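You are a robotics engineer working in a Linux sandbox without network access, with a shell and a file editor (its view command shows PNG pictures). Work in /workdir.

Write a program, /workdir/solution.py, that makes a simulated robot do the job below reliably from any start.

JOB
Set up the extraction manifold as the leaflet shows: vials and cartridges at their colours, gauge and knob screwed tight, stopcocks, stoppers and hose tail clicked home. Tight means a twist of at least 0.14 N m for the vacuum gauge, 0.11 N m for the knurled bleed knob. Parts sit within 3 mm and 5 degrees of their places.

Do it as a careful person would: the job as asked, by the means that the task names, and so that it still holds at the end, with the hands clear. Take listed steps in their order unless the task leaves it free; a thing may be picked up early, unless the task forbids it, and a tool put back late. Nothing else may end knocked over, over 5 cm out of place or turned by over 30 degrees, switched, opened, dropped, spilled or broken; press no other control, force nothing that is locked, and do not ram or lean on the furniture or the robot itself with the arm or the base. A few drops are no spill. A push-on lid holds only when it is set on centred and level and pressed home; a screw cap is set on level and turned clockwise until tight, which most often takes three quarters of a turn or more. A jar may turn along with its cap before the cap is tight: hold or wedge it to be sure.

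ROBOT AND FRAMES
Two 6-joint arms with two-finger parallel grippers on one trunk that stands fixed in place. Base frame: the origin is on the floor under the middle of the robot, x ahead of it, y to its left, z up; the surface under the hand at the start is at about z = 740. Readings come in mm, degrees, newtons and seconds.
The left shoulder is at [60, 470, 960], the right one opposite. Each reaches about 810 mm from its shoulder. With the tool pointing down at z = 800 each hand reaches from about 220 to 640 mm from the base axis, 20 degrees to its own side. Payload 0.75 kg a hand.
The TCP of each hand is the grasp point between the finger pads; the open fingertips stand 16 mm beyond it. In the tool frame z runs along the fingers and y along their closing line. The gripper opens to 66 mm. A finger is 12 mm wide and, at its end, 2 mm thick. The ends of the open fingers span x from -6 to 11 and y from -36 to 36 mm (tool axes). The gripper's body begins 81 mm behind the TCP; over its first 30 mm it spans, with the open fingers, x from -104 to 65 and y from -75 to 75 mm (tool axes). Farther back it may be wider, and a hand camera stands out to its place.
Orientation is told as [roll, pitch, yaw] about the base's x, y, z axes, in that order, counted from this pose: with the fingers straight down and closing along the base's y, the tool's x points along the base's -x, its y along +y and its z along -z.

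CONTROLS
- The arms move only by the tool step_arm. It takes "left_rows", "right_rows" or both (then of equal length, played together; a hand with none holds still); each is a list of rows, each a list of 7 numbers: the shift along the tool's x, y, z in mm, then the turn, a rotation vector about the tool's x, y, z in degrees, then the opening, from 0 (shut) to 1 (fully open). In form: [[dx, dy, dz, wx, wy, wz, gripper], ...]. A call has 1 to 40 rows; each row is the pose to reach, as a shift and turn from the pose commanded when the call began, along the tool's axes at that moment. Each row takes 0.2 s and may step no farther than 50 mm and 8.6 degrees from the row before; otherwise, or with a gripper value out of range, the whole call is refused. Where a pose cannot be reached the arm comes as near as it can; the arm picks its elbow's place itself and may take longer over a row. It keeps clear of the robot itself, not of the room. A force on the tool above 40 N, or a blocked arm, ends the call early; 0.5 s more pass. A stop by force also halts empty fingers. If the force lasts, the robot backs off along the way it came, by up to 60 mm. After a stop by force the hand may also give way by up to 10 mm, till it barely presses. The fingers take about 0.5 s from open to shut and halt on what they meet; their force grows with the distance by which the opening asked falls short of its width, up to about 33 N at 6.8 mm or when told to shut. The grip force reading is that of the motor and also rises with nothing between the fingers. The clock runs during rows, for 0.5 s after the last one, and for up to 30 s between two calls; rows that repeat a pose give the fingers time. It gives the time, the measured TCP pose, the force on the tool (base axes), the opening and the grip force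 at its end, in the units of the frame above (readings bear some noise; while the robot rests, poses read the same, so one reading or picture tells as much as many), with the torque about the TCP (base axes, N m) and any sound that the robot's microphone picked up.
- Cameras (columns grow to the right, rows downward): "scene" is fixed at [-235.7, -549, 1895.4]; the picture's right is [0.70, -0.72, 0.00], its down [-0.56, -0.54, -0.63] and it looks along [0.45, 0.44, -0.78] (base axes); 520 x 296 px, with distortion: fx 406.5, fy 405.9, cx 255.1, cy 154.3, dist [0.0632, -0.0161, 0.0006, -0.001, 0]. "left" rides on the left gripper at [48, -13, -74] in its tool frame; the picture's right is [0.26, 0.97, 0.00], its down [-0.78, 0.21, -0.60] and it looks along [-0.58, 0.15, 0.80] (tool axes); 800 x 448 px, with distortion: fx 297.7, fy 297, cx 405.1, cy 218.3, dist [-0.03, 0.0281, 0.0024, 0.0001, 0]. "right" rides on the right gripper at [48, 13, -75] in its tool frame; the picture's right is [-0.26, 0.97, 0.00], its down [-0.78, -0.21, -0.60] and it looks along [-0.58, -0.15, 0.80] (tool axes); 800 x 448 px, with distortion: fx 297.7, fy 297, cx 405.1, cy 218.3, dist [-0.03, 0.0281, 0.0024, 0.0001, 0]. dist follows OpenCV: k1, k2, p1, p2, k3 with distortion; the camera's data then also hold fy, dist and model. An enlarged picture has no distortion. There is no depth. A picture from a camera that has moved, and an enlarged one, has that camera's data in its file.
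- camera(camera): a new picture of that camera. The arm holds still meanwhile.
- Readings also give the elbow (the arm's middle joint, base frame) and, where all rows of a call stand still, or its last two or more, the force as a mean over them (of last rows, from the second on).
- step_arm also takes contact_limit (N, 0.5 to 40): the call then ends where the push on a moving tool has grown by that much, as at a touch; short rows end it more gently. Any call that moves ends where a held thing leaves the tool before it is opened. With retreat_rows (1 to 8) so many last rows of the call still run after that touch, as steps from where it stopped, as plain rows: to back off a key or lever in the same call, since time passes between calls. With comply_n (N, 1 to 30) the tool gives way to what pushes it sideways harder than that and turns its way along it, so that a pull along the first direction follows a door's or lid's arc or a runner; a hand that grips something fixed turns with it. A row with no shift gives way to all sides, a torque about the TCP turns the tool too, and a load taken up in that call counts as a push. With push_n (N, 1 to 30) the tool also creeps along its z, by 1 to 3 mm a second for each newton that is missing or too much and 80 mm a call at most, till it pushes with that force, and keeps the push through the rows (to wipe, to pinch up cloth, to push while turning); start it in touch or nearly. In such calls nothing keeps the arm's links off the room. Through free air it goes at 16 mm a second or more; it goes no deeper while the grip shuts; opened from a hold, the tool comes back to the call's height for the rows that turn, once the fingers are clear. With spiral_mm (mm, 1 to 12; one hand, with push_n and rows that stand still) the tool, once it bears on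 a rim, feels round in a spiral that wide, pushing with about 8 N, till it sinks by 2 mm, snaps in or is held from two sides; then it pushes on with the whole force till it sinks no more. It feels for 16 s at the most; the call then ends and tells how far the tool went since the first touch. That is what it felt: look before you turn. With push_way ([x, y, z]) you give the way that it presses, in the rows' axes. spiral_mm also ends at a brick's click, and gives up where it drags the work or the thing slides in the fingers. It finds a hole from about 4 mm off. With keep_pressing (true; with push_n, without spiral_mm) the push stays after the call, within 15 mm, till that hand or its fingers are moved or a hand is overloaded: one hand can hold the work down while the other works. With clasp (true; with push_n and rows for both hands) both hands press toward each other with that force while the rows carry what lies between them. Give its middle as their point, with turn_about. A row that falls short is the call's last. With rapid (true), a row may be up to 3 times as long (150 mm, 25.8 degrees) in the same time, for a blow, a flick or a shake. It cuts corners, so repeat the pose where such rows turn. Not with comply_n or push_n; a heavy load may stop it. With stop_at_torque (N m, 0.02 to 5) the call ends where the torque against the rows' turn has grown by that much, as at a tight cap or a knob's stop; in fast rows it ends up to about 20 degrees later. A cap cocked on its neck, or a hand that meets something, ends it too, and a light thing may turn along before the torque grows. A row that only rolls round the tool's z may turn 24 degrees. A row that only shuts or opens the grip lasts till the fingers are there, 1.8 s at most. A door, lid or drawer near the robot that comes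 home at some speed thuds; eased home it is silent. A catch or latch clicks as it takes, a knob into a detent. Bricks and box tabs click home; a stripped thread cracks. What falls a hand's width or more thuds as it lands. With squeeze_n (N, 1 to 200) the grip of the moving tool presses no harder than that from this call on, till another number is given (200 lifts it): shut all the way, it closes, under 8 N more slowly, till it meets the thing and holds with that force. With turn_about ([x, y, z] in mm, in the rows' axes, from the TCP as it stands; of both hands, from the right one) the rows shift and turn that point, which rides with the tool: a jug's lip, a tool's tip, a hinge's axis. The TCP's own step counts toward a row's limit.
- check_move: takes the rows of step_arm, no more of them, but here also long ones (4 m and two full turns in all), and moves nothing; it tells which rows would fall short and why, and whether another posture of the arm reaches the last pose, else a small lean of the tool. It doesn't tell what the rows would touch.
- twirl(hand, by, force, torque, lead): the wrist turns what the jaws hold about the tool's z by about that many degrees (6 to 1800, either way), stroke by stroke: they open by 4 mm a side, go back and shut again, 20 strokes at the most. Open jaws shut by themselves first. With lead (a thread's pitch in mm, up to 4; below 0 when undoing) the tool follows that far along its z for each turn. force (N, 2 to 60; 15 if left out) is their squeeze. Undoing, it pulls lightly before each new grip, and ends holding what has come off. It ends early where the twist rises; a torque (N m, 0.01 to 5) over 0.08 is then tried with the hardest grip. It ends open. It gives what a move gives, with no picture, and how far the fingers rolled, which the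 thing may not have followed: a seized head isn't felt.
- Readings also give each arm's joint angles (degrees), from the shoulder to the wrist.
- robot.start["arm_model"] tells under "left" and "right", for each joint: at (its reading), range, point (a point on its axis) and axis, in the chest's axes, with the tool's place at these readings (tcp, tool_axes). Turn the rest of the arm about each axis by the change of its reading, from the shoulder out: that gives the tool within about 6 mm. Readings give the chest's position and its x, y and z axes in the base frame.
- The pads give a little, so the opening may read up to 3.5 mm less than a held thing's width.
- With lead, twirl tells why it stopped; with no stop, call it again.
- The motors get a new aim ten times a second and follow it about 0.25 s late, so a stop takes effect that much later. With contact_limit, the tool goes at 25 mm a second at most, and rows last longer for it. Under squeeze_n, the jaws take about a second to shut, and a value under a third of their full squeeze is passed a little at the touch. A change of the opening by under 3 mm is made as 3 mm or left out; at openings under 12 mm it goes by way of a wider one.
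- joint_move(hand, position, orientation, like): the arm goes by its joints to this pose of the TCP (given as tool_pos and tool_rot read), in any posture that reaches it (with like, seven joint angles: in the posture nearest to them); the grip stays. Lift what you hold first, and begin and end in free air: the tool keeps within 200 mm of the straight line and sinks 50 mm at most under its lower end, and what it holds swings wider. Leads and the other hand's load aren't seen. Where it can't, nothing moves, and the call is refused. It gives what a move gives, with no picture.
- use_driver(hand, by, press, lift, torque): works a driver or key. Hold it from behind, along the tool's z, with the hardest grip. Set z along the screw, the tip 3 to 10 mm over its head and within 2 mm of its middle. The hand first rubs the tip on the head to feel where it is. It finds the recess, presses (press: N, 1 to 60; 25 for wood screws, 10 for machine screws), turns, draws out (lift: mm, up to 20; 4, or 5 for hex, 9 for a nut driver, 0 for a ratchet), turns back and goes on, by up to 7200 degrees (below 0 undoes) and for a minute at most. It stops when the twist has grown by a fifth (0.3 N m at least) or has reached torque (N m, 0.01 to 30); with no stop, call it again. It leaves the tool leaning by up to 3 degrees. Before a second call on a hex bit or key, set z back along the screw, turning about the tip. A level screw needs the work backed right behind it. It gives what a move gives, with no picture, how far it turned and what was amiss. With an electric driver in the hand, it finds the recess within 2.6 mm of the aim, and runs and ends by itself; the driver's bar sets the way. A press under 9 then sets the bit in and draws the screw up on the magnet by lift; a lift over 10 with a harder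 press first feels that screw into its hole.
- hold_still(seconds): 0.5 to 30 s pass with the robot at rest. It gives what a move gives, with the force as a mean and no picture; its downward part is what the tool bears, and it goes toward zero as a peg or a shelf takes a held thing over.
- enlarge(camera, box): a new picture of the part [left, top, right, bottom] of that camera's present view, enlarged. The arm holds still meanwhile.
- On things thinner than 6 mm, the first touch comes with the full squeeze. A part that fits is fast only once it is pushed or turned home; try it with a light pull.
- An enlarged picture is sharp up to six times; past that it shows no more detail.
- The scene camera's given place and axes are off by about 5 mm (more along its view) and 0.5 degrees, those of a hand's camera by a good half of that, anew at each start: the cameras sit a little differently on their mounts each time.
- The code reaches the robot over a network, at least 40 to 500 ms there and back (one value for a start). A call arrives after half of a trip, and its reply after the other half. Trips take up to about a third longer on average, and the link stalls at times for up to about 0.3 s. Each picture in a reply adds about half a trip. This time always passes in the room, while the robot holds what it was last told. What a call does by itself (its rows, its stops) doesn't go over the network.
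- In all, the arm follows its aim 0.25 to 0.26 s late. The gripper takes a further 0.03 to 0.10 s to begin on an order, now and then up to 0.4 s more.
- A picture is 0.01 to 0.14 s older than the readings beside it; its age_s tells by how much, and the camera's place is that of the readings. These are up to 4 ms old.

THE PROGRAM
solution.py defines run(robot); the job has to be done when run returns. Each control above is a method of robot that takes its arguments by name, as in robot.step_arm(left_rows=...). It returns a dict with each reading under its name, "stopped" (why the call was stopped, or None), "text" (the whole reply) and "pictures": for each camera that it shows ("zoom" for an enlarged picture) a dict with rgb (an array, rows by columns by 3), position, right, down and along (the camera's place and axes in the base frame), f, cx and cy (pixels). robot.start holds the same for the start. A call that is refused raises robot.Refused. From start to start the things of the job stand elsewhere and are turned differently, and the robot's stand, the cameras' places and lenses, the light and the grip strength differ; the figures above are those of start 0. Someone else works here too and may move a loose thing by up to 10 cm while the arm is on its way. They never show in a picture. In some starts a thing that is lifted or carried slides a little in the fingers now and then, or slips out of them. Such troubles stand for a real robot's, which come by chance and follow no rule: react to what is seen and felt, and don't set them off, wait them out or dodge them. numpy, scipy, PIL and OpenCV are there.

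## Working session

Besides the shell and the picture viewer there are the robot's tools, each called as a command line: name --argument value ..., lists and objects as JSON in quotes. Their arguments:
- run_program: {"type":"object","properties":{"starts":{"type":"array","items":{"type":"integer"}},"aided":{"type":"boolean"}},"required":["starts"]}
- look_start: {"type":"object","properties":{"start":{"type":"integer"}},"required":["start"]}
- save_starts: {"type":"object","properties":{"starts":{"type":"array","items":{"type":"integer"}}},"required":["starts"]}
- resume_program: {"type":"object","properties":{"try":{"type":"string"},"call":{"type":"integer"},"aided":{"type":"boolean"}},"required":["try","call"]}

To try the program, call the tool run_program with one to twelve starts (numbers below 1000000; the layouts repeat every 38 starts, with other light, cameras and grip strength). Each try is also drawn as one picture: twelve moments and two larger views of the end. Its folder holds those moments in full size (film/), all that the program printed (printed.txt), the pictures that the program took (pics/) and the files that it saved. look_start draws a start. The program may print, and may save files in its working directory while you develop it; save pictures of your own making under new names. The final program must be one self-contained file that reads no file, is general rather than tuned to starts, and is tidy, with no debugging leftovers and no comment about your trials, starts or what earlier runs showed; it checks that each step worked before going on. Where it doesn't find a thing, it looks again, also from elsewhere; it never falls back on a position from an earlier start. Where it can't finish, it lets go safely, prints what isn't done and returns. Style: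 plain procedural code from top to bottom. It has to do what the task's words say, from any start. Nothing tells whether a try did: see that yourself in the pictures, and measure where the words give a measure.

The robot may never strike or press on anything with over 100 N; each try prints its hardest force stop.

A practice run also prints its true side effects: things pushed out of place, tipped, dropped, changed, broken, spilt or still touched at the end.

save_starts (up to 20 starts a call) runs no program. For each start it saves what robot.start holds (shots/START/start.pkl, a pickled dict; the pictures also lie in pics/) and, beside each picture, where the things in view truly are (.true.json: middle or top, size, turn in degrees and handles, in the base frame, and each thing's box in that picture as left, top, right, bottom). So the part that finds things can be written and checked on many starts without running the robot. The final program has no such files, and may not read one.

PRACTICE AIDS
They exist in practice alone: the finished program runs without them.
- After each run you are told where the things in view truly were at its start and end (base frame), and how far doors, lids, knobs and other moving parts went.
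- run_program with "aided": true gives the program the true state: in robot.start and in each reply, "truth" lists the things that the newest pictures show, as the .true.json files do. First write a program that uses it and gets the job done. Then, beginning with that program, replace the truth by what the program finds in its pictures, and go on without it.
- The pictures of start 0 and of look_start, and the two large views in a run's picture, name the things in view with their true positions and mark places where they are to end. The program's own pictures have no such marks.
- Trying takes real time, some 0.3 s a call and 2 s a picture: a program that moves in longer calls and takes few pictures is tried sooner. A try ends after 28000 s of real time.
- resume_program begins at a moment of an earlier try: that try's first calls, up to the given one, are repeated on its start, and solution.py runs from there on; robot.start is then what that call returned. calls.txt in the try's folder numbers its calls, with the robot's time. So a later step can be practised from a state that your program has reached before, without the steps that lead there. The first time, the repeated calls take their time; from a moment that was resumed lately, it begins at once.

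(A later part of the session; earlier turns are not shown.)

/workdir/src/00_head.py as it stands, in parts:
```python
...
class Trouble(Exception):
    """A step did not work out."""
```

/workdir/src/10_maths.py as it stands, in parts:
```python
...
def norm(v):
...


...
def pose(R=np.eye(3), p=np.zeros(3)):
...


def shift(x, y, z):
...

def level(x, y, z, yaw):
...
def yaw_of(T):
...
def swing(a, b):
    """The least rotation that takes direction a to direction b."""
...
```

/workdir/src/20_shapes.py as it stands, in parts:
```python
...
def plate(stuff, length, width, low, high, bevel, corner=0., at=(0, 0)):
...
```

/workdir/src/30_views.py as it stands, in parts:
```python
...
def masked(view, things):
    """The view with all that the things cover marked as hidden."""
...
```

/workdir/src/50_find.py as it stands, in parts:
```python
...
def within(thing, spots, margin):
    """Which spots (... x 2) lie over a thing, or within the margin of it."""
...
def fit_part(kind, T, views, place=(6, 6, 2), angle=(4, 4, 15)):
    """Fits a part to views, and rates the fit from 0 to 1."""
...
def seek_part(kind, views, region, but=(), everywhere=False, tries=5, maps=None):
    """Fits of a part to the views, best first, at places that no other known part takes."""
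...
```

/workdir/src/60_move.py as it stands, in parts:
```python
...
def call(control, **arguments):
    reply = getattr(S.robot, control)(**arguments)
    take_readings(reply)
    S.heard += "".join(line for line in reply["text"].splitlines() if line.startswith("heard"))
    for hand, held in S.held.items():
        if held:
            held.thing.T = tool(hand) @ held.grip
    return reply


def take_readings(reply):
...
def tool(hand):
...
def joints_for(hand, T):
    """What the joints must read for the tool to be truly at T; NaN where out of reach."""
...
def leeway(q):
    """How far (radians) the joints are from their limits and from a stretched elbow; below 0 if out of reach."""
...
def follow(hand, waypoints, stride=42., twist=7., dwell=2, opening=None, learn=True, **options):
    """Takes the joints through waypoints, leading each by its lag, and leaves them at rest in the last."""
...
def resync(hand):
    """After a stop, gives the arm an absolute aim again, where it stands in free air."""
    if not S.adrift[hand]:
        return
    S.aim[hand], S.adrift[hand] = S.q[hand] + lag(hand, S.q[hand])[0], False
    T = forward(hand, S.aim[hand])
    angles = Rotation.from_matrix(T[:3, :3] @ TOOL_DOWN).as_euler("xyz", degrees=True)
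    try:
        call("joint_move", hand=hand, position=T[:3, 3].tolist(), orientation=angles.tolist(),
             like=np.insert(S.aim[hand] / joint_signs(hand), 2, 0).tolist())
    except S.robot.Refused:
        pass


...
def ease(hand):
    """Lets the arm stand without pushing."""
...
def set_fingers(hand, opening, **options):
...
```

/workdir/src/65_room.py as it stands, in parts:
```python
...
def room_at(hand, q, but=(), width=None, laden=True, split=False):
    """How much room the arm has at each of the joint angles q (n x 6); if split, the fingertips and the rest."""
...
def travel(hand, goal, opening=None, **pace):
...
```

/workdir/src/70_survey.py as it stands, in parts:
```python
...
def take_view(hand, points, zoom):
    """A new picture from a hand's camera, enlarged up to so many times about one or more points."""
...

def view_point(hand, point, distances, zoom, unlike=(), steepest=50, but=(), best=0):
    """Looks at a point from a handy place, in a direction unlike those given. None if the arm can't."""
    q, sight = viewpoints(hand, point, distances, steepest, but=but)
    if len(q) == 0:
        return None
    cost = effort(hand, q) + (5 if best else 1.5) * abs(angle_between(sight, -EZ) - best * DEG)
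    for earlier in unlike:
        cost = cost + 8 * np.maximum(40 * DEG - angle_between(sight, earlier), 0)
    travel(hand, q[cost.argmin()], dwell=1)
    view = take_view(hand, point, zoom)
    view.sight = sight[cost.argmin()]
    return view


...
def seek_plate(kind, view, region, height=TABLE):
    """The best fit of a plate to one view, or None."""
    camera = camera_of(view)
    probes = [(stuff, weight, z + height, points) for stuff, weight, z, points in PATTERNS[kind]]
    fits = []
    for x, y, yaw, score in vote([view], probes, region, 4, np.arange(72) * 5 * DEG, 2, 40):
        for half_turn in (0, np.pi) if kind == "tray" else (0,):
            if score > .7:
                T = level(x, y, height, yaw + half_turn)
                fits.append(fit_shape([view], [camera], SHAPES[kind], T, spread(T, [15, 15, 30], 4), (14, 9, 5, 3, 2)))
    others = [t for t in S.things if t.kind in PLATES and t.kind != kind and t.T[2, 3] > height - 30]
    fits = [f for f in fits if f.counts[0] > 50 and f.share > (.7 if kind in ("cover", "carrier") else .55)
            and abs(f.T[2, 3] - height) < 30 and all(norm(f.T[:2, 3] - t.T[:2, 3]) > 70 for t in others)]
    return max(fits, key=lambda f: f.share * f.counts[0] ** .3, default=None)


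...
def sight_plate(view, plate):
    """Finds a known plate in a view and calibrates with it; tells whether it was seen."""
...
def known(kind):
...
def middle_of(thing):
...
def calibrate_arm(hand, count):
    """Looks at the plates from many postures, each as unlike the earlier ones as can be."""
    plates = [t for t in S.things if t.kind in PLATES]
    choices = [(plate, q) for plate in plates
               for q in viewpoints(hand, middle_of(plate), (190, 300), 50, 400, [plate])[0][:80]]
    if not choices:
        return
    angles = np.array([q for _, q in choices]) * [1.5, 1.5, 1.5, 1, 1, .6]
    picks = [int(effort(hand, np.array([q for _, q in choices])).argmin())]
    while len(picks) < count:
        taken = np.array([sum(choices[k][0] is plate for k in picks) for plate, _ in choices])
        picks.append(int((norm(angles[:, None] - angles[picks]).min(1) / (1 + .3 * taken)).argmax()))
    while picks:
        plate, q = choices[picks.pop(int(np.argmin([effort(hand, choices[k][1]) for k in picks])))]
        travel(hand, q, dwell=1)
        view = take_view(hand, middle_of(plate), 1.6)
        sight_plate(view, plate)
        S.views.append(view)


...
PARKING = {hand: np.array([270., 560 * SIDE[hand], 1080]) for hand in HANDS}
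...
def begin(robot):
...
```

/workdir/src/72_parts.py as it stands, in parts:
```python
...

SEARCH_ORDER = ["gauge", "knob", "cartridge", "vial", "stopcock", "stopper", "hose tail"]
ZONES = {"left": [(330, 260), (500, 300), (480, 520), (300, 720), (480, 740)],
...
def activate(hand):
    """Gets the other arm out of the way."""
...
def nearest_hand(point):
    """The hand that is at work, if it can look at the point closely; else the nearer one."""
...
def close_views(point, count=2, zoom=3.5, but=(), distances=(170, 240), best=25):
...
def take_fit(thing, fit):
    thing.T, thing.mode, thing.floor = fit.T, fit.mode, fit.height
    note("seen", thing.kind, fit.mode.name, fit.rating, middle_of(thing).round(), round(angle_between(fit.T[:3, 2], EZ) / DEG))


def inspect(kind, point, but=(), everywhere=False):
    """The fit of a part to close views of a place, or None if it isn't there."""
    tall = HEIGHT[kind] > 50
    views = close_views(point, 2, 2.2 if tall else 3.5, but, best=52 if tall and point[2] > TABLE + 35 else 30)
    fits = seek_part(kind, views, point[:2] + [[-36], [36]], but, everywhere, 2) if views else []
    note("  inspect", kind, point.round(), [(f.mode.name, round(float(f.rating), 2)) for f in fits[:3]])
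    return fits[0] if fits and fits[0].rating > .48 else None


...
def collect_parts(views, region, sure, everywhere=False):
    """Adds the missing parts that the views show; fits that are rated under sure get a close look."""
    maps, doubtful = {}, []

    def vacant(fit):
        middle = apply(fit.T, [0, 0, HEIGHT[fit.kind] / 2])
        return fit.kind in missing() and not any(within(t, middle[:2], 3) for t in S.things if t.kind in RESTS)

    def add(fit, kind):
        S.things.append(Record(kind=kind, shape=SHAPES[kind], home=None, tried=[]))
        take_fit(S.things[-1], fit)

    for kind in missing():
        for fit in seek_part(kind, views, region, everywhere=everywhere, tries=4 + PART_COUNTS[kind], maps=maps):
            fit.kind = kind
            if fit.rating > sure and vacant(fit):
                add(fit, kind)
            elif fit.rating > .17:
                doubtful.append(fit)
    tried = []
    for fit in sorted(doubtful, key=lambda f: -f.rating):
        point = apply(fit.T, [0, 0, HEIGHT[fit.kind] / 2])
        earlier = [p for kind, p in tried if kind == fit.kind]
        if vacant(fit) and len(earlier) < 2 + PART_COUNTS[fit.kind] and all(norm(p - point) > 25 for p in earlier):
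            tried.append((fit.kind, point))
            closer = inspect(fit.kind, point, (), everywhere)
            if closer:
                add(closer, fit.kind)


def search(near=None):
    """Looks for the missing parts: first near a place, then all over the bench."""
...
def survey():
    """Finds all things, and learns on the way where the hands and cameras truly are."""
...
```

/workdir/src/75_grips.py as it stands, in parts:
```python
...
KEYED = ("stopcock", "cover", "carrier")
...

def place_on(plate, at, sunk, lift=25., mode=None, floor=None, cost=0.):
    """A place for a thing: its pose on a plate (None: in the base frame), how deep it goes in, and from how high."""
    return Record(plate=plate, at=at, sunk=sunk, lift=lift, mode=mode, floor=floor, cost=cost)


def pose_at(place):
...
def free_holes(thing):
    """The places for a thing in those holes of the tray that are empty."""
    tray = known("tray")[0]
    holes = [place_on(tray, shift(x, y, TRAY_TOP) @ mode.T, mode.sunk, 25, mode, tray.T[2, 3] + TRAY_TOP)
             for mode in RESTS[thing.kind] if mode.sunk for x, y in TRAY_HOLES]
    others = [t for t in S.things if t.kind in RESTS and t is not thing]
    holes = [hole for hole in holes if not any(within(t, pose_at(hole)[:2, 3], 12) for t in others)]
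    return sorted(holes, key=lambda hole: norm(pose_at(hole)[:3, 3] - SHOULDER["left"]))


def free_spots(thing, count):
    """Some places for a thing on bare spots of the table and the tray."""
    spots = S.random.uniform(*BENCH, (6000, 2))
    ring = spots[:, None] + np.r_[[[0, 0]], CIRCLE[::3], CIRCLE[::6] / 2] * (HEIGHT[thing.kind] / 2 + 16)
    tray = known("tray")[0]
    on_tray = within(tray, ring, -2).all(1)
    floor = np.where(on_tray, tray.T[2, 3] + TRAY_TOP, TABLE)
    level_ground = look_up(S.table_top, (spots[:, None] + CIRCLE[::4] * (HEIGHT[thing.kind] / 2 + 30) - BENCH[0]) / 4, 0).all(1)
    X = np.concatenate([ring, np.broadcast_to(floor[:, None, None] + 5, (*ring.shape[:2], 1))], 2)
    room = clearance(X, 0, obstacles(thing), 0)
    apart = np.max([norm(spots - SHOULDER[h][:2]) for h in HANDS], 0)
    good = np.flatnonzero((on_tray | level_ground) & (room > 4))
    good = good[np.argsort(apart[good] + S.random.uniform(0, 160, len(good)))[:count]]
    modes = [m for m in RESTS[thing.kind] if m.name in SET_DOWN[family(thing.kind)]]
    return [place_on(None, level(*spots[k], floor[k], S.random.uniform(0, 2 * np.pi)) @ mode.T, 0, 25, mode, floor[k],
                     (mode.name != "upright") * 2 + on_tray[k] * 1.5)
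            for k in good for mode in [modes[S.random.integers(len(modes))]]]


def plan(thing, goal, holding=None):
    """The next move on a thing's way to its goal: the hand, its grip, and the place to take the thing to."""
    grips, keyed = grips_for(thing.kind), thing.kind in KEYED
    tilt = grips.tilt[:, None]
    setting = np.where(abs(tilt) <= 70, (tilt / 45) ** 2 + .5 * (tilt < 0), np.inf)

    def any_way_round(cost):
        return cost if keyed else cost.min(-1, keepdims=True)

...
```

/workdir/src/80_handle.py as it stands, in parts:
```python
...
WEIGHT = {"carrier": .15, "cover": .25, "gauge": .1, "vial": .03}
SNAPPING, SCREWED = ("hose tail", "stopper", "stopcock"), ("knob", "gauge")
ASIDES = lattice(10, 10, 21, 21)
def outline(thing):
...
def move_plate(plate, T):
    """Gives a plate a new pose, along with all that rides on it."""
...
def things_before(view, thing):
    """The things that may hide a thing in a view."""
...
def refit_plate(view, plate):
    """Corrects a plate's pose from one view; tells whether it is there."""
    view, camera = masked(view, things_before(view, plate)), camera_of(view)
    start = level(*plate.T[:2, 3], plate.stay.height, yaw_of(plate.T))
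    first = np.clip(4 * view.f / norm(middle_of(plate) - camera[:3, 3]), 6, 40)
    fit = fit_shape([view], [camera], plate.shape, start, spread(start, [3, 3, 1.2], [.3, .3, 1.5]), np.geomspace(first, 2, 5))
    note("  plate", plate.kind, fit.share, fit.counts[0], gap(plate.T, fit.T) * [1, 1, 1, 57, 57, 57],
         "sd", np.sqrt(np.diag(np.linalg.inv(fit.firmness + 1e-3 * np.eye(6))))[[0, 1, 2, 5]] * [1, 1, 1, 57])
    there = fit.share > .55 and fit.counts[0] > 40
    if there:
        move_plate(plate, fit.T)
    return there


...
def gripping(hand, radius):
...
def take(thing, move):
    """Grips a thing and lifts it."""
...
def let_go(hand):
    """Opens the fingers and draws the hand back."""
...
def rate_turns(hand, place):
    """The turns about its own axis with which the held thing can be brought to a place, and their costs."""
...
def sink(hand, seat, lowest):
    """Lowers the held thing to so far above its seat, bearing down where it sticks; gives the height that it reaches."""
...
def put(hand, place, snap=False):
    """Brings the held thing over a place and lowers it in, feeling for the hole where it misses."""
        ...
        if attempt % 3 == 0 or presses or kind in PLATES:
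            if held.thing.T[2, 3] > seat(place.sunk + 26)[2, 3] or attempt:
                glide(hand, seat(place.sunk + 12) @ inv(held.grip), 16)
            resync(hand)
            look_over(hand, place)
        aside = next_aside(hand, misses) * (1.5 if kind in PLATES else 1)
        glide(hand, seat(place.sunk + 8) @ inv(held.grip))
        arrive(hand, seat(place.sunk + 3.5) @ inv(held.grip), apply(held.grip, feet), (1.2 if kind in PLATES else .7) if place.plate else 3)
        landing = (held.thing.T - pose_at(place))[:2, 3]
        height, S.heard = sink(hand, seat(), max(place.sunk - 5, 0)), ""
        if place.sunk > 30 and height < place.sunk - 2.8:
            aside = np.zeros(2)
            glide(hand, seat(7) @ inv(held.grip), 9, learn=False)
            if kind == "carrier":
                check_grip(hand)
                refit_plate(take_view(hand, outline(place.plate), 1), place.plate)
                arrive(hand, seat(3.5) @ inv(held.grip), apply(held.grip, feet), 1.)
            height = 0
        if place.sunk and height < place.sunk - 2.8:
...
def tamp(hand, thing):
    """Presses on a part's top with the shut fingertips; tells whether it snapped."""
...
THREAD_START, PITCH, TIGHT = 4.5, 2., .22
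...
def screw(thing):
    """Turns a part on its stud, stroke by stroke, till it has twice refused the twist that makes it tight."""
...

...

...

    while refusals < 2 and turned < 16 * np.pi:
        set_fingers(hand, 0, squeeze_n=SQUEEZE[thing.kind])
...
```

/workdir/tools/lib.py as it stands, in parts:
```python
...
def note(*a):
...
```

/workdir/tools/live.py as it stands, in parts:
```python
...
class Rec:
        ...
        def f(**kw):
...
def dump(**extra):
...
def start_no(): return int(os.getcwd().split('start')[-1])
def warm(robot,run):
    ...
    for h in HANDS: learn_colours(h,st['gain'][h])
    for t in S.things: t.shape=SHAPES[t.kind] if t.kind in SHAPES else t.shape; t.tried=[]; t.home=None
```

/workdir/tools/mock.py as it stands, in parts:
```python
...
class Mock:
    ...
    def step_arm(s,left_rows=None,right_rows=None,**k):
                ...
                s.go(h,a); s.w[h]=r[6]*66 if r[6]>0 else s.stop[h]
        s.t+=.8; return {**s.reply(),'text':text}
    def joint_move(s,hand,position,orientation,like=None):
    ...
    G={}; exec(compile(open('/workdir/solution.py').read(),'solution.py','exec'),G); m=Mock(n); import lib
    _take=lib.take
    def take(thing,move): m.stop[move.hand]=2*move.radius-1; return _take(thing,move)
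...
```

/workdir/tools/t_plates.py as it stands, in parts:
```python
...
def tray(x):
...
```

```bash
cd /workdir && python - <<'E'
def sub(p,*pairs):
    s=open(p).read()
    for a,b in pairs:
        assert a in s,(p,a)
        s=s.replace(a,b)
    open(p,'w').write(s)
sub('src/60_move.py',('''    reply = getattr(S.robot, control)(**arguments)
    take_readings(reply)
    S.heard += "".join(line for line in reply["text"].splitlines() if line.startswith("heard"))
''','''    try:
        reply = getattr(S.robot, control)(**arguments)
    except S.robot.Refused as refusal:
        raise Trouble(f"{control} was refused: {refusal}")
    take_readings(reply)
    S.heard += str(reply.get("heard") or "")
'''),('''    except S.robot.Refused:
        pass''','''    except Trouble:
        pass'''))
sub('src/80_handle.py',('''        landing = (held.thing.T - pose_at(place))[:2, 3]
        height, S.heard = sink(hand, seat(), max(place.sunk - 5, 0)), ""
''','''        landing, S.heard = (held.thing.T - pose_at(place))[:2, 3], ""
        height = sink(hand, seat(), max(place.sunk - 5, 0))
'''),('''    start = level(*plate.T[:2, 3], plate.stay.height, yaw_of(plate.T))
''','''    start = level(*plate.T[:2, 3], plate.stay.height, yaw_of(plate.T)) if plate.T[2, 2] > np.cos(1.5 * DEG) else plate.T
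'''))
sub('src/70_survey.py',('''    travel(hand, q[cost.argmin()], dwell=1)
    view = take_view(hand, point, zoom)
    view.sight = sight[cost.argmin()]
    return view
''','''    for k in cost.argsort()[:3]:
        if got_to(hand, q[k]):
            view = take_view(hand, point, zoom)
            view.sight = sight[k]
            return view
'''),('''def view_point(hand''','''def got_to(hand, q):
    try:
        travel(hand, q, dwell=1)
    except Trouble as trouble:
        note("!!", trouble)
        return False
    return True


def view_point(hand'''),('''        travel(hand, q, dwell=1)
        view = take_view(hand, middle_of(plate), 1.6)
        sight_plate(view, plate)
        S.views.append(view)''','''        if got_to(hand, q):
            S.views.append(take_view(hand, middle_of(plate), 1.6))
            sight_plate(S.views[-1], plate)'''),
('t.kind != kind and t.T[2, 3] > height - 30]','t.kind != kind and t.T[2, 3] > height - 30 and not t.home]'),
('''    if len(q) == 0:
        return None
    cost = effort''','''    cost = effort'''))
sub('src/72_parts.py',('''def inspect(kind, point, but=(), everywhere=False):
    """The fit of a part to close views of a place, or None if it isn't there."""
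    tall = HEIGHT[kind] > 50
    views = close_views(point, 2, 2.2 if tall else 3.5, but, best=52 if tall and point[2] > TABLE + 35 else 30)
    fits = seek_part(kind, views, point[:2] + [[-36], [36]], but, everywhere, 2) if views else []
    note("  inspect", kind, point.round(), [(f.mode.name, round(float(f.rating), 2)) for f in fits[:3]])
    return fits[0] if fits and fits[0].rating > .48 else None
''','''def inspect(kind, point, everywhere, thing=None):
    """The fit of a part to close views of a place, or None if it isn't there; thing is the part as it was last known."""
    tall, but = HEIGHT[kind] > 50, [thing] * bool(thing)
    views = close_views(point, 2, 2.2 if tall else 3.5, but, best=52 if tall and point[2] > TABLE + 35 else 30)
    if not views:
        return None
    fits = seek_part(kind, views, point[:2] + [[-36], [36]], but, everywhere, 2)
    if thing:
        fit = fit_part(kind, thing.T, [masked(v, things_before(v, thing)) for v in views], (5, 5, 3), (5, 5, 15))
        fit.mode, fit.rating = thing.mode, fit.rating + .02
        fits = sorted(fits + [fit], key=lambda f: -f.rating)
    note("  inspect", kind, point.round(), [(f.mode and f.mode.name, round(float(f.rating), 2)) for f in fits[:3]])
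    return fits[0] if fits and fits[0].rating > .48 else None
'''),('inspect(fit.kind, point, (), everywhere)','inspect(fit.kind, point, everywhere)'),
('''    thing.T, thing.mode, thing.floor = fit.T, fit.mode, fit.height
    note("seen", thing.kind, fit.mode.name,''','''    thing.T, thing.mode = fit.T, fit.mode
    note("seen", thing.kind, fit.mode and fit.mode.name,'''),
('home=None, tried=[]))','home=None, tried=[], sure=False))'))
sub('src/75_grips.py',('def plan(thing, goal, holding=None):','def plan(thing, goal):'),
('def place_on(plate, at, sunk, lift=25., mode=None, floor=None, cost=0.):','def place_on(plate, at, sunk, lift=25., mode=None, cost=0.):'),
('mode=mode, floor=floor, cost','mode=mode, cost'),('25, mode, tray.T[2, 3] + TRAY_TOP)','25, mode)'),('0, 25, mode, floor[k],\n','0, 25, mode,\n'))
E
cat > src/90_job.py <<'E'


# ------------------------------------------------------------------ when things go otherwise

def relocate(plate):
    """Finds a plate anew near where it was; tells whether it has moved."""
    before, chamber = plate.T, known("chamber")[0]
    heights = {TABLE}
    if plate.kind in SEAT_HEIGHTS and within(chamber, plate.T[:2, 3], 40):
        heights.add(TABLE + SEAT_HEIGHTS[plate.kind])
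    for attempt in range(4):
        point = middle_of(plate) + np.r_[S.random.normal(0, 25 * attempt, 2), 0]
        for view in close_views(point, 1, 1, S.things, (250 + 40 * attempt, 330 + 40 * attempt), 15):
            if not refit_plate(view, plate):
                fits = [(seek_plate(plate.kind, view, before[:2, 3] + [[-150], [150]], z), z) for z in heights]
                fit, height = max(fits, key=lambda f: f[0].share if f[0] else 0)
                if not fit:
                    continue
                move_plate(plate, fit.T)
                plate.stay = Record(height=height)
                for closer in close_views(middle_of(plate), 1, 1.3, S.things, (220, 280)):
                    refit_plate(closer, plate)
            return norm(gap(before, plate.T) * [1, 1, 1, 100, 100, 100]) > 4
    raise Trouble(f"the {plate.kind} is nowhere to be seen")


def look_again(thing):
    """Looks closely where a thing should be, and seeks it if it isn't there."""
    if thing.kind in PLATES:
        relocate(thing)
        return
    fit = inspect(thing.kind, middle_of(thing), True, thing)
    under = [t for t in S.things if t.kind in ("tray", "chamber") and within(t, thing.T[:2, 3], 0)]
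    if not fit and under and relocate(under[0]):
        fit = inspect(thing.kind, middle_of(thing), True, thing)
    if fit:
        take_fit(thing, fit)
        thing.sure = True
    else:
        S.things = [t for t in S.things if t is not thing]
        search(middle_of(thing))


def lay(hand, place):
    """Lets go of the held thing, which has been put in its place."""
    held = S.held[hand]
    thing, seat = held.thing, pose_at(place)
    let_go(hand)
    thing.T, thing.mode, thing.sure = pose(swing(thing.T[:3, 2], seat[:3, 2]) @ thing.T[:3, :3], seat[:3, 3]), place.mode, False
    if thing.kind in PLATES:
        thing.T, thing.stay = seat, Record(height=TABLE + SEAT_HEIGHTS[thing.kind] * bool(place.plate))


def set_aside(hand):
    """Puts the held thing down wherever the hand can."""
    thing = S.held[hand].thing
    places = [place_on(None, thing.origin, 0)] if thing.kind in PLATES else free_holes(thing) + free_spots(thing, 40)
    place = min(places, key=lambda p: rate_turns(hand, p)[1].min() + p.cost)
    put(hand, place)
    lay(hand, place)


def withdraw(hand):
    """Backs a hand out of whatever it may be touching."""
    ease(hand)
    held = S.held[hand]
    if held and not gripping(hand, held.radius):
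        S.held[hand], S.load[hand] = None, 0.
    if not S.held[hand] and S.opening[hand] == 0:
        set_fingers(hand, min(FULL_OPENING, S.width[hand] + 14))
    ways = np.array([shift(0, 0, 20) @ tool(hand), tool(hand) @ shift(0, 0, -30)][:1 if S.held[hand] else 2])
    q = joints_for(hand, ways)
    q = q[leeway(q) > -3 * DEG]
    if len(q) and room_at(hand, S.q[hand][None])[0] < 15:
        follow(hand, q[room_at(hand, q).argmax()][None], 7, learn=False)
    resync(hand)


# ------------------------------------------------------------------ the job

SEAT_HEIGHTS = {"carrier": 8., "cover": 91.}
CARRIER_FLOOR = 4.


def seats():
    """For each step of the leaflet, the kinds of things that it takes and their places."""
    chamber, carrier, cover = (known(kind)[0] for kind in ("chamber", "carrier", "cover"))
    return [[("hose tail", place_on(chamber, shift(*STUDS["hose tail"], BLOCK_TOP), 9.6))],
            [(kind, place_on(chamber, shift(*STUDS[kind], BLOCK_TOP + THREAD_START), 10.9 - THREAD_START, 22)) for kind in SCREWED],
            [("carrier", place_on(chamber, shift(0, 0, SEAT_HEIGHTS["carrier"]), RIM - SEAT_HEIGHTS["carrier"], 128))],
            [(colour + " vial", place_on(carrier, shift(*at, CARRIER_FLOOR), CARRIER_TOP - CARRIER_FLOOR, 122)) for colour, at in PORTS.items()],
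            [("cover", place_on(chamber, shift(0, 0, SEAT_HEIGHTS["cover"]), RIM - SEAT_HEIGHTS["cover"], 44))],
            [("stopper", place_on(cover, shift(*at, PORT_TOP - 8), 8)) for at in SPARE_PORTS],
            [("stopcock", place_on(cover, shift(*at, PORT_TOP - 8), 8)) for at in PORTS.values()],
            [(colour + " cartridge", place_on(cover, shift(*at, PORT_TOP + 20), 10)) for colour, at in PORTS.items()]]


def in_place(thing, goal):
    off = gap(pose_at(goal), thing.T)
    note("  off", thing.kind, off * [1, 1, 1, 57, 57, 57])
    if thing.kind in SCREWED:
        off[2] = max(0, abs(off[2] + THREAD_START / 2) - THREAD_START / 2)
    near = 1.9 if thing.kind == "carrier" else 2.6
    return norm(off[:2]) < near and abs(off[2]) < 3 and norm(off[3:] * [1, 1, thing.kind in KEYED]) < (2 if thing.kind in PLATES else 6) * DEG


def next_thing(kind, goal):
    """The thing of this kind to go on with: one that is already at the goal or on its way, else the handiest."""
    if not any(not t.home for t in known(kind)):
        search()
    loose = [t for t in known(kind) if not t.home]
    if not loose:
        raise Trouble(f"no {kind} is to be found")
    return min(loose, key=lambda t: (norm(t.T[:3, 3] - pose_at(goal)[:3, 3]) > 15, not t.tried, len(t.tried), -t.T[2, 2] // .5))


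def advance(thing, goal):
    """Takes a thing one move nearer to its goal; tells whether it is now there and fast."""
    kind = thing.kind
    if kind in RESTS and not thing.sure and (kind == "stopcock" or thing.T[2, 2] < .9):
        look_again(thing)
        return False
    if not in_place(thing, goal) or kind in SNAPPING:
        move = plan(thing, goal)
        if kind in PLATES:
            if thing.stay.height == TABLE:
                thing.origin = thing.T
            activate(move.hand)
            travel(move.hand, joints_for(move.hand, shift(0, 0, goal.lift) @ pose_at(goal) @ inv(move.G)))
            if not refit(move.hand, goal.plate):
                relocate(goal.plate)
        take(thing, move)
        put(move.hand, move.place, kind in SNAPPING and move.place is goal)
        lay(move.hand, move.place)
        if kind in SNAPPING and move.place is goal:
            refit(move.hand, thing), in_place(thing, goal)
            if "snap" not in S.heard and not (refit(move.hand, thing) and tamp(move.hand, thing)):
                raise Trouble(f"the {kind} has not clicked home")
            return True
        if not refit(move.hand, thing):
            raise Trouble(f"the {kind} has not stayed where it was put")
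        if move.place is not goal:
            return False
        if kind == "carrier":
            refit_plate(take_view(move.hand, outline(goal.plate), 1), goal.plate)
            thing.T = thing.T
        if not in_place(thing, goal):
            raise Trouble(f"the {kind} does not sit in its place")
    if kind in SCREWED:
        thing.tried = []
        screw(thing)
    return True


def deliver(kind, goal):
    """Gets a thing of this kind into its place, by as many moves and new attempts as it takes."""
    troubles, doubted = 0, None
    for _ in range(24):
        thing = None
        try:
            for hand in HANDS:
                if S.held[hand]:
                    set_aside(hand)
            if doubted:
                doubted, lost = None, doubted
                look_again(lost)
            thing = next_thing(kind, goal)
            S.tag = kind
            if advance(thing, goal):
                thing.home = goal
                note("DONE", kind)
                return
        except Trouble as trouble:
            note("!!", trouble)
            troubles += 1
            if troubles > 6:
                raise
            doubted = thing or doubted
            for hand in HANDS:
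                if hand == nearest_hand(tool(hand)[:3, 3]) and norm(tool(hand)[:3, 3] - PARKING[hand]) > 40:
                    withdraw(hand)
    raise Trouble(f"the {kind} could not be brought to its place")


def far_first(step):
    return sorted(step, key=lambda seat: -min(norm(pose_at(seat[1])[:3, 3] - SHOULDER[hand]) for hand in HANDS))
E
cat > solution.py <<'E'
import sys; sys.path.insert(0,'/workdir/tools')
from live import *
def probe(hand,thing):
    v=take_view(hand,outline(thing),2)
    note('   truth',[{k:x for k,x in o.items() if k not in('box','size')} for o in v.truth or [] if thing.kind in o['name']])
lib.probe=probe
@guarded
def run(robot):
    if MOCK: warm(robot,'W')
    else: begin(robot); survey(); save_warm()
    for step in seats()[:2]:
        for kind,g in far_first(step): deliver(kind,g)
E
cat >> tools/live.py <<'E'
MOCK='/tmp/m_start' in os.getcwd()
def save_warm(name='W'):
    os.makedirs(f'/workdir/runs/{name}_start{start_no()}',exist_ok=True)
    pickle.dump(dict(state={k:v for k,v in S.__dict__.items() if k not in('robot','views','likeness')},views=[],kept=[],truth=None),open(f'/workdir/runs/{name}_start{start_no()}/log.pkl','wb'))
E
sed -i 's/t.tried=\[\]; t.home=None$/t.tried=[]; t.home=None; t.sure=False/' tools/live.py
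python - <<'E'
p='/workdir/tools/mock.py'; s=open(p).read()
s=s[:s.index("    _take=lib.take")]+'''    _reach=lib.reach_for
    def reach_for(thing,move): m.stop[move.hand]=2*move.radius-1; return _reach(thing,move)
    lib.reach_for=reach_for; _refit=lib.refit; _plate=lib.refit_plate; _insp=lib.inspect; _press=lib.press; _grip=lib.check_grip
    def refit(hand,thing): T=thing.T; _refit(hand,thing); thing.T=T; return True
    def refit_plate(v,p): T=p.T; _plate(v,p); lib.move_plate(p,T); return True
    def inspect(k,p,e,t=None): _insp(k,p,e,t); return Record(T=t.T,mode=t.mode,rating=1.)
    def press(*a): _press(*a); S.heard='snap'; return True
    def check_grip(h): g=S.held[h].grip; _grip(h); S.held[h].grip=g; return True
    lib.refit=refit; lib.refit_plate=refit_plate; lib.inspect=inspect; lib.press=press; lib.check_grip=check_grip
    G['run'](m); print('mock time',round(m.t))
'''
s=s.replace("        s.t+=.8; return {**s.reply(),'text':text}","        s.t+=.8; s.n+='stop_at_torque' in k\n        return {**s.reply(),'text':text,'stopped':'torque' if 'stop_at_torque' in k and s.n%5 in(3,4) else None}").replace("s.t=0\n","s.t=0; s.n=0\n")
open(p,'w').write(s)
E
timeout 500 python tools/mock.py 7; grep -v -e arrive -e sink /tmp/m_start7/notes.txt | cut -c1-170 | tail -50
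```

```text
cpu 14 calls 443
mock time 1118
659   plate chamber 0.04 62 [-0.39  0.27 -0.02  0.09 -0.12  0.39] sd [10.53 20.56 27.45 17.12]
674   refit gauge 0.00 0.09 148 [-0.6  -0.83 -0.05] [ 0.03 -0.13 -0.8 ] [ 0. -0.  1.]
674   off gauge [   0.      0.      0.      0.      0.   -119.39]
674 stroke gauge left 5.05 10 10
681   refit gauge 0.00 0.09 137 [ 2.54 -1.5   0.19] [0.02 0.03 0.04] [-0.  0.  1.]
696   stroke 150.01 0.00 None [0, 0, 0] [0, 0, 0] 43.00 [ 0.06 -0.07 -0.83]
697    truth []
714   stroke 150.01 150.01 torque [0, 0, 0] [0, 0, 0] 43.00 [ 0.05 -0.07 -1.73]
715    truth []
732   stroke 95.33 300.01 torque [0, 0, 0] [0, 0, 0] 43.00 [ 0.21 -0.04 -2.24]
734    truth []
754   stroke 150.00 395.35 None [0, 0, 0] [0, 0, 0] 43.00 [ 0.05 -0.06 -3.02]
755    truth []
773   stroke 150.00 545.35 torque [0, 0, 0] [0, 0, 0] 43.00 [ 0.05 -0.06 -3.92]
774    truth []
791   stroke 95.36 695.34 torque [0, 0, 0] [0, 0, 0] 43.00 [ 0.21 -0.03 -4.43]
792    truth []
813   stroke 149.99 790.70 None [0, 0, 0] [0, 0, 0] 43.00 [ 0.05 -0.05 -5.23]
814    truth []
831   stroke 149.99 940.69 torque [0, 0, 0] [0, 0, 0] 43.00 [ 0.05 -0.05 -5.32]
833    truth []
850   stroke 95.34 1090.68 torque [0, 0, 0] [0, 0, 0] 43.00 [ 0.21 -0.02 -5.03]
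851    truth []
872   stroke 149.99 1186.03 None [0, 0, 0] [0, 0, 0] 43.00 [ 0.05 -0.05 -5.32]
873    truth []
890   stroke 149.99 1336.02 torque [0, 0, 0] [0, 0, 0] 43.00 [ 0.05 -0.05 -5.32]
891    truth []
909   stroke 95.34 1486.01 torque [0, 0, 0] [0, 0, 0] 43.00 [ 0.21 -0.02 -5.03]
910    truth []
931   stroke 149.99 1581.35 None [0, 0, 0] [0, 0, 0] 43.00 [ 0.05 -0.05 -5.32]
932    truth []
949   stroke 149.99 1731.35 torque [0, 0, 0] [0, 0, 0] 43.00 [ 0.05 -0.05 -5.32]
950    truth []
968   stroke 95.34 1881.34 torque [0, 0, 0] [0, 0, 0] 43.00 [ 0.21 -0.02 -5.03]
969    truth []
990   stroke 149.99 1976.68 None [0, 0, 0] [0, 0, 0] 43.00 [ 0.05 -0.05 -5.32]
991    truth []
1008   stroke 149.99 2126.67 torque [0, 0, 0] [0, 0, 0] 43.00 [ 0.05 -0.05 -5.32]
1009    truth []
1026   stroke 95.34 2276.67 torque [0, 0, 0] [0, 0, 0] 43.00 [ 0.21 -0.02 -5.03]
1028    truth []
1048   stroke 149.99 2372.01 None [0, 0, 0] [0, 0, 0] 43.00 [ 0.05 -0.05 -5.32]
1049    truth []
1067   stroke 149.99 2522.00 torque [0, 0, 0] [0, 0, 0] 43.00 [ 0.05 -0.05 -5.32]
1068    truth []
1085   stroke 95.34 2671.99 torque [0, 0, 0] [0, 0, 0] 43.00 [ 0.21 -0.02 -5.03]
1086    truth []
1107   stroke 149.99 2767.34 None [0, 0, 0] [0, 0, 0] 43.00 [ 0.05 -0.05 -5.32]
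1108    truth []
1118 DONE gauge
```

```bash
cd /workdir && sed -i 's/turned < 16 \* np.pi/turned < 10 * np.pi/' src/80_handle.py
```

```text
(no output)
```

run_program --starts '[0,7,8,3,21,14]' --aided true

```text
start 0: the program ran to its end; ended at 1475 s after 802 calls; force stops 0; side effects: spe bleed is still touched; picture: runs/021_start0/film.png
truly, at the start (base frame, mm): glass manifold chamber middle [436.0, 187.0, 797.0], turned 65.0 degrees; vial carrier middle [283.0, 522.0, 788.0], turned -91.0 degrees; manifold cover middle [618.0, 541.0, 772.0], turned -147.0 degrees; red collection vial middle [382.0, 501.0, 786.0], turned 145.0 degrees; red extraction cartridge middle [442.0, -133.0, 790.0], turned -95.0 degrees; yellow collection vial middle [409.0, 657.0, 786.0], turned 171.0 degrees; yellow extraction cartridge middle [667.0, -170.0, 782.0], turned 42.0 degrees; green collection vial middle [391.0, 412.0, 786.0], turned -88.0 degrees; green extraction cartridge middle [544.0, -97.0, 782.0], turned -31.0 degrees; blue collection vial middle [448.0, 540.0, 786.0], turned -27.0 degrees; blue extraction cartridge middle [535.0, -164.0, 782.0], turned -137.0 degrees; stopcock middle [382.0, -84.0, 769.0], turned -95.0 degrees; stopcock middle [378.0, -127.0, 769.0], turned -95.0 degrees; stopcock middle [375.0, -171.0, 769.0], turned -95.0 degrees; stopcock middle [556.0, -351.0, 745.0], turned -31.0 degrees; port stopper middle [326.0, -79.0, 763.0], turned -95.0 degrees
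truly, at the end (base frame, mm): glass manifold chamber middle [436.0, 187.0, 797.0], turned 65.0 degrees; vial carrier middle [283.0, 522.0, 788.0], turned -91.0 degrees; manifold cover middle [618.0, 541.0, 772.0], turned -147.0 degrees; red collection vial middle [382.0, 501.0, 786.0], turned 145.0 degrees; red extraction cartridge middle [442.0, -133.0, 790.0], turned -95.0 degrees; yellow collection vial middle [409.0, 657.0, 786.0], turned 171.0 degrees; yellow extraction cartridge middle [667.0, -170.0, 782.0], turned 42.0 degrees; green collection vial middle [391.0, 412.0, 786.0], turned -88.0 degrees; green extraction cartridge middle [544.0, -97.0, 782.0], turned -31.0 degrees; blue collection vial middle [448.0, 540.0, 786.0], turned -27.0 degrees; blue extraction cartridge middle [535.0, -164.0, 782.0], turned -137.0 degrees; stopcock middle [382.0, -84.0, 769.0], turned -95.0 degrees; stopcock middle [378.0, -128.0, 769.0], turned -95.0 degrees; stopcock middle [375.0, -171.0, 769.0], turned -95.0 degrees; stopcock middle [556.0, -351.0, 745.0], turned -31.0 degrees; port stopper middle [323.0, -123.0, 763.0], turned -95.0 degrees
       ~~~~~~~^^^^^^^^^^^^^
  File "/workdir/src/90_job.py", line 133, in advance
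    put(move.hand, move.place, kind in SNAPPING and move.place is goal)
    ~~~^^^^^^^^^^^^^^^^^^^^^^^^^^^^^^^^^^^^^^^^^^^^^^^^^^^^^^^^^^^^^^^^
  File "/workdir/src/80_handle.py", line 233, in put
    raise Trouble(f"the {kind} does not go into its place")
lib.Trouble: the knob does not go into its place

cpu 58 calls 802

start 7: the program ran to its end; ended at 2038 s after 1006 calls; force stops 0; side effects: spe bleed is still touched; picture: runs/021_start7/film.png
truly, at the start (base frame, mm): glass manifold chamber middle [466.0, 190.0, 797.0], turned 81.0 degrees; vial carrier middle [277.0, 497.0, 788.0], turned -94.0 degrees; manifold cover middle [598.0, 540.0, 772.0], turned -175.0 degrees; red collection vial middle [331.0, 306.0, 786.0], turned 161.0 degrees; red extraction cartridge middle [596.0, -146.0, 782.0], turned -31.0 degrees; yellow collection vial middle [383.0, 694.0, 786.0], turned -167.0 degrees; yellow extraction cartridge middle [505.0, -221.0, 790.0], turned -90.0 degrees; green collection vial middle [480.0, 438.0, 786.0], turned 24.0 degrees; green extraction cartridge middle [536.0, 2.0, 752.0], turned -6.0 degrees; blue collection vial middle [391.0, 642.0, 786.0], turned -112.0 degrees; blue extraction cartridge middle [573.0, -215.0, 782.0], turned 83.0 degrees; stopcock middle [419.0, -48.0, 745.0], turned 92.0 degrees; stopcock middle [441.0, -133.0, 769.0], turned -90.0 degrees; stopcock middle [441.0, -177.0, 769.0], turned -90.0 degrees; stopcock middle [559.0, -289.0, 745.0], turned 14.0 degrees; port stopper middle [387.0, -27.0, 746.0], turned 10.0 degrees
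truly, at the end (base frame, mm): glass manifold chamber middle [463.0, 193.0, 797.0], turned 83.0 degrees; vial carrier middle [277.0, 497.0, 788.0], turned -94.0 degrees; manifold cover middle [598.0, 540.0, 772.0], turned -175.0 degrees; red collection vial middle [331.0, 306.0, 786.0], turned 161.0 degrees; red extraction cartridge middle [596.0, -146.0, 782.0], turned -31.0 degrees; yellow collection vial middle [383.0, 694.0, 786.0], turned -167.0 degrees; yellow extraction cartridge middle [505.0, -221.0, 790.0], turned -90.0 degrees; green collection vial middle [480.0, 438.0, 786.0], turned 24.0 degrees; green extraction cartridge middle [536.0, 2.0, 752.0], turned -6.0 degrees; blue collection vial middle [391.0, 642.0, 786.0], turned -112.0 degrees; blue extraction cartridge middle [573.0, -215.0, 782.0], turned 83.0 degrees; stopcock middle [419.0, -48.0, 745.0], turned 92.0 degrees; stopcock middle [559.0, -289.0, 745.0], turned 14.0 degrees; vacuum gauge middle [332.0, -243.0, 776.0], turned -178.0 degrees; knurled bleed knob middle [508.0, 297.0, 800.0], turned -43.0 degrees; hose tail middle [514.0, 342.0, 799.0], turned 152.0 degrees
       ~~~~~~~^^^^^^^^^^^^^
  File "/workdir/src/90_job.py", line 133, in advance
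    put(move.hand, move.place, kind in SNAPPING and move.place is goal)
    ~~~^^^^^^^^^^^^^^^^^^^^^^^^^^^^^^^^^^^^^^^^^^^^^^^^^^^^^^^^^^^^^^^^
  File "/workdir/src/80_handle.py", line 233, in put
    raise Trouble(f"the {kind} does not go into its place")
lib.Trouble: the knob does not go into its place

cpu 69 calls 1006

start 8: the program ran to its end; ended at 1835 s after 1000 calls; force stops 1, the hardest at 40 N; side effects: none; picture: runs/021_start8/film.png
truly, at the start (base frame, mm): glass manifold chamber middle [415.0, 192.0, 797.0], turned -54.0 degrees; vial carrier middle [282.0, 512.0, 788.0], turned -99.0 degrees; manifold cover middle [554.0, 517.0, 772.0], turned -67.0 degrees; red collection vial middle [376.0, 505.0, 786.0], turned -95.0 degrees; red extraction cartridge middle [619.0, -148.0, 782.0], turned -47.0 degrees; yellow collection vial middle [525.0, 706.0, 786.0], turned 165.0 degrees; yellow extraction cartridge middle [427.0, -326.0, 752.0], turned 173.0 degrees; green collection vial middle [391.0, 402.0, 786.0], turned -106.0 degrees; blue collection vial middle [409.0, 592.0, 786.0], turned -9.0 degrees; blue extraction cartridge middle [434.0, -193.0, 790.0], turned -92.0 degrees; stopcock middle [417.0, -30.0, 745.0], turned -130.0 degrees; stopcock middle [372.0, -147.0, 769.0], turned -92.0 degrees; stopcock middle [370.0, -191.0, 769.0], turned -92.0 degrees; stopcock middle [369.0, -235.0, 769.0], turned -92.0 degrees; port stopper middle [329.0, -42.0, 746.0], turned -151.0 degrees; vacuum gauge middle [241.0, -275.0, 760.0], turned 100.0 degrees
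truly, at the end (base frame, mm): glass manifold chamber middle [410.0, 194.0, 797.0], turned -55.0 degrees; vial carrier middle [282.0, 512.0, 788.0], turned -99.0 degrees; manifold cover middle [554.0, 517.0, 772.0], turned -67.0 degrees; red collection vial middle [376.0, 505.0, 786.0], turned -95.0 degrees; red extraction cartridge middle [619.0, -148.0, 782.0], turned -47.0 degrees; yellow collection vial middle [525.0, 706.0, 786.0], turned 165.0 degrees; yellow extraction cartridge middle [427.0, -326.0, 752.0], turned 173.0 degrees; green collection vial middle [391.0, 402.0, 786.0], turned -106.0 degrees; blue collection vial middle [409.0, 592.0, 786.0], turned -9.0 degrees; blue extraction cartridge middle [434.0, -193.0, 790.0], turned -92.0 degrees; stopcock middle [417.0, -30.0, 745.0], turned -130.0 degrees; vacuum gauge middle [505.0, 107.0, 799.0], turned -73.0 degrees; knurled bleed knob middle [446.0, 87.0, 793.0], turned 87.0 degrees; hose tail middle [472.0, 49.0, 799.0], turned -94.0 degrees; fittings holder middle [345.0, -168.0, 754.0], turned -92.0 degrees; leaflet middle [791.0, 140.0, 873.0], turned -81.0 degrees
cpu 74 calls 1000

start 3: the program ran to its end; ended at 1248 s after 666 calls; force stops 0; side effects: none; picture: runs/021_start3/film.png
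truly, at the start (base frame, mm): glass manifold chamber middle [492.0, 68.0, 797.0], turned -90.0 degrees; vial carrier middle [264.0, 417.0, 788.0], turned -91.0 degrees; manifold cover middle [642.0, 477.0, 772.0], turned -173.0 degrees; red collection vial middle [402.0, 388.0, 786.0], turned -64.0 degrees; red extraction cartridge middle [693.0, -208.0, 782.0], turned 168.0 degrees; yellow collection vial middle [499.0, 579.0, 786.0], turned -174.0 degrees; yellow extraction cartridge middle [505.0, -321.0, 790.0], turned -90.0 degrees; green collection vial middle [314.0, 215.0, 786.0], turned -116.0 degrees; green extraction cartridge middle [369.0, -40.0, 782.0], turned 47.0 degrees; blue collection vial middle [369.0, 464.0, 786.0], turned -93.0 degrees; blue extraction cartridge middle [610.0, -245.0, 782.0], turned -176.0 degrees; stopcock middle [406.0, -123.0, 745.0], turned 179.0 degrees; stopcock middle [441.0, -233.0, 769.0], turned -90.0 degrees; stopcock middle [441.0, -277.0, 769.0], turned -90.0 degrees; stopcock middle [428.0, -414.0, 745.0], turned -10.0 degrees; port stopper middle [385.0, -189.0, 763.0], turned -90.0 degrees
truly, at the end (base frame, mm): glass manifold chamber middle [486.0, 65.0, 797.0], turned -92.0 degrees; vial carrier middle [264.0, 417.0, 788.0], turned -91.0 degrees; manifold cover middle [642.0, 477.0, 772.0], turned -173.0 degrees; red collection vial middle [402.0, 388.0, 786.0], turned -64.0 degrees; yellow collection vial middle [499.0, 579.0, 786.0], turned -174.0 degrees; yellow extraction cartridge middle [505.0, -321.0, 790.0], turned -90.0 degrees; green collection vial middle [314.0, 215.0, 786.0], turned -116.0 degrees; green extraction cartridge middle [369.0, -40.0, 782.0], turned 47.0 degrees; blue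 collection vial middle [369.0, 464.0, 786.0], turned -93.0 degrees; blue extraction cartridge middle [610.0, -245.0, 782.0], turned -176.0 degrees; stopcock middle [406.0, -123.0, 745.0], turned 179.0 degrees; stopcock middle [441.0, -233.0, 769.0], turned -90.0 degrees; stopcock middle [441.0, -277.0, 769.0], turned -90.0 degrees; stopcock middle [428.0, -414.0, 745.0], turned -10.0 degrees; port stopper middle [385.0, -189.0, 763.0], turned -90.0 degrees; port stopper middle [385.0, -233.0, 763.0], turned -90.0 degrees
    ~~~~~~^^^^^^^^^^^^^^^^^^^^^^^^^^^^^^^^^^^^^^^^^^^^^^^^^^^^^^^^^^^^^^^^^^^^^^^^^^^^^^^^^^^^^^^^^^^^^^
  File "/workdir/src/65_room.py", line 171, in travel
    reply = follow(hand, np.array(find_way(hand, goal, max(S.width[hand], opening or 0))), opening=opening, **pace)
                                  ~~~~~~~~^^^^^^^^^^^^^^^^^^^^^^^^^^^^^^^^^^^^^^^^^^^^^^
  File "/workdir/src/65_room.py", line 164, in find_way
    raise Trouble(f"no free way for the {hand} arm")
lib.Trouble: no free way for the right arm

cpu 89 calls 666

start 21: the program ran to its end; ended at 1859 s after 820 calls; force stops 1, the hardest at 40 N; side effects: none; picture: runs/021_start21/film.png
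truly, at the start (base frame, mm): glass manifold chamber middle [552.0, 135.0, 797.0], turned -80.0 degrees; vial carrier middle [340.0, 420.0, 788.0], turned -94.0 degrees; manifold cover middle [736.0, 495.0, 772.0], turned 141.0 degrees; red collection vial middle [565.0, 407.0, 786.0], turned -102.0 degrees; red extraction cartridge middle [578.0, -81.0, 782.0], turned -41.0 degrees; yellow collection vial middle [556.0, 533.0, 786.0], turned -119.0 degrees; yellow extraction cartridge middle [630.0, -149.0, 782.0], turned -79.0 degrees; green collection vial middle [433.0, 303.0, 786.0], turned 59.0 degrees; green extraction cartridge middle [519.0, -78.0, 782.0], turned 95.0 degrees; blue collection vial middle [480.0, 462.0, 786.0], turned -147.0 degrees; blue extraction cartridge middle [555.0, -227.0, 790.0], turned -90.0 degrees; stopcock middle [491.0, -139.0, 769.0], turned -90.0 degrees; stopcock middle [491.0, -183.0, 769.0], turned -90.0 degrees; stopcock middle [491.0, -227.0, 769.0], turned -90.0 degrees; stopcock middle [469.0, -337.0, 745.0], turned 100.0 degrees; port stopper middle [425.0, -33.0, 746.0], turned 94.0 degrees
truly, at the end (base frame, mm): glass manifold chamber middle [552.0, 135.0, 797.0], turned -80.0 degrees; vial carrier middle [340.0, 420.0, 788.0], turned -94.0 degrees; manifold cover middle [736.0, 495.0, 772.0], turned 141.0 degrees; red collection vial middle [565.0, 407.0, 786.0], turned -102.0 degrees; red extraction cartridge middle [578.0, -81.0, 782.0], turned -41.0 degrees; yellow collection vial middle [556.0, 533.0, 786.0], turned -119.0 degrees; green collection vial middle [433.0, 303.0, 786.0], turned 59.0 degrees; green extraction cartridge middle [519.0, -78.0, 782.0], turned 95.0 degrees; blue collection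 vial middle [480.0, 462.0, 786.0], turned -147.0 degrees; blue extraction cartridge middle [555.0, -227.0, 790.0], turned -90.0 degrees; stopcock middle [491.0, -183.0, 769.0], turned -90.0 degrees; stopcock middle [469.0, -337.0, 745.0], turned 100.0 degrees; port stopper middle [425.0, -33.0, 746.0], turned 94.0 degrees; vacuum gauge middle [390.0, -255.0, 776.0], turned -90.0 degrees; knurled bleed knob middle [377.0, -190.0, 770.0], turned -90.0 degrees; hose tail middle [563.0, -30.0, 799.0], turned 45.0 degrees
    if advance(thing, goal):
       ~~~~~~~^^^^^^^^^^^^^
  File "/workdir/src/90_job.py", line 124, in advance
    move = plan(thing, goal)
  File "/workdir/src/75_grips.py", line 165, in plan
    raise Trouble(f"no grip for the {thing.kind}")
lib.Trouble: no grip for the hose tail

cpu 147 calls 820

start 14: the program ran to its end; ended at 2009 s after 957 calls; force stops 0; side effects: spe bleed is still touched; picture: runs/021_start14/film.png
truly, at the start (base frame, mm): glass manifold chamber middle [334.0, 300.0, 797.0], turned -125.0 degrees; vial carrier middle [251.0, 618.0, 788.0], turned -97.0 degrees; manifold cover middle [470.0, 610.0, 772.0], turned -90.0 degrees; red collection vial middle [349.0, 568.0, 786.0], turned -88.0 degrees; red extraction cartridge middle [544.0, 107.0, 782.0], turned -92.0 degrees; yellow collection vial middle [354.0, 783.0, 786.0], turned 20.0 degrees; yellow extraction cartridge middle [513.0, -148.0, 782.0], turned -156.0 degrees; green collection vial middle [362.0, 509.0, 786.0], turned -92.0 degrees; green extraction cartridge middle [423.0, -2.0, 790.0], turned -89.0 degrees; blue collection vial middle [359.0, 629.0, 786.0], turned 60.0 degrees; blue extraction cartridge middle [425.0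, -90.0, 790.0], turned -89.0 degrees; stopcock middle [290.0, 75.0, 745.0], turned -129.0 degrees; stopcock middle [360.0, -48.0, 769.0], turned -89.0 degrees; stopcock middle [361.0, -91.0, 769.0], turned -89.0 degrees; stopcock middle [362.0, -135.0, 769.0], turned -89.0 degrees; port stopper middle [303.0, -5.0, 763.0], turned -89.0 degrees
truly, at the end (base frame, mm): glass manifold chamber middle [331.0, 306.0, 797.0], turned -128.0 degrees; vial carrier middle [251.0, 618.0, 788.0], turned -97.0 degrees; manifold cover middle [470.0, 610.0, 772.0], turned -90.0 degrees; red collection vial middle [349.0, 568.0, 786.0], turned -88.0 degrees; red extraction cartridge middle [544.0, 107.0, 782.0], turned -92.0 degrees; yellow collection vial middle [354.0, 783.0, 786.0], turned 20.0 degrees; yellow extraction cartridge middle [513.0, -148.0, 782.0], turned -156.0 degrees; green collection vial middle [362.0, 509.0, 786.0], turned -92.0 degrees; green extraction cartridge middle [423.0, -2.0, 790.0], turned -89.0 degrees; blue collection vial middle [359.0, 629.0, 786.0], turned 60.0 degrees; blue extraction cartridge middle [425.0, -90.0, 790.0], turned -89.0 degrees; stopcock middle [290.0, 75.0, 745.0], turned -129.0 degrees; stopcock middle [360.0, -48.0, 769.0], turned -89.0 degrees; stopcock middle [361.0, -91.0, 769.0], turned -89.0 degrees; stopcock middle [362.0, -135.0, 769.0], turned -89.0 degrees; port stopper middle [303.0, -5.0, 763.0], turned -89.0 degrees
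    ~~~^^^^^^^^^^^^^^^^^^^^^^^^^^^^^^^^^^^^^^^^^^^^^^^^^^^^^^^^^^^^^^^^
  File "/workdir/src/80_handle.py", line 208, in put
    look_over(hand, place)
    ~~~~~~~~~^^^^^^^^^^^^^
  File "/workdir/src/80_handle.py", line 148, in look_over
    raise Trouble(f"the {place.plate.kind} is not where it was")
lib.Trouble: the chamber is not where it was

cpu 74 calls 957
```

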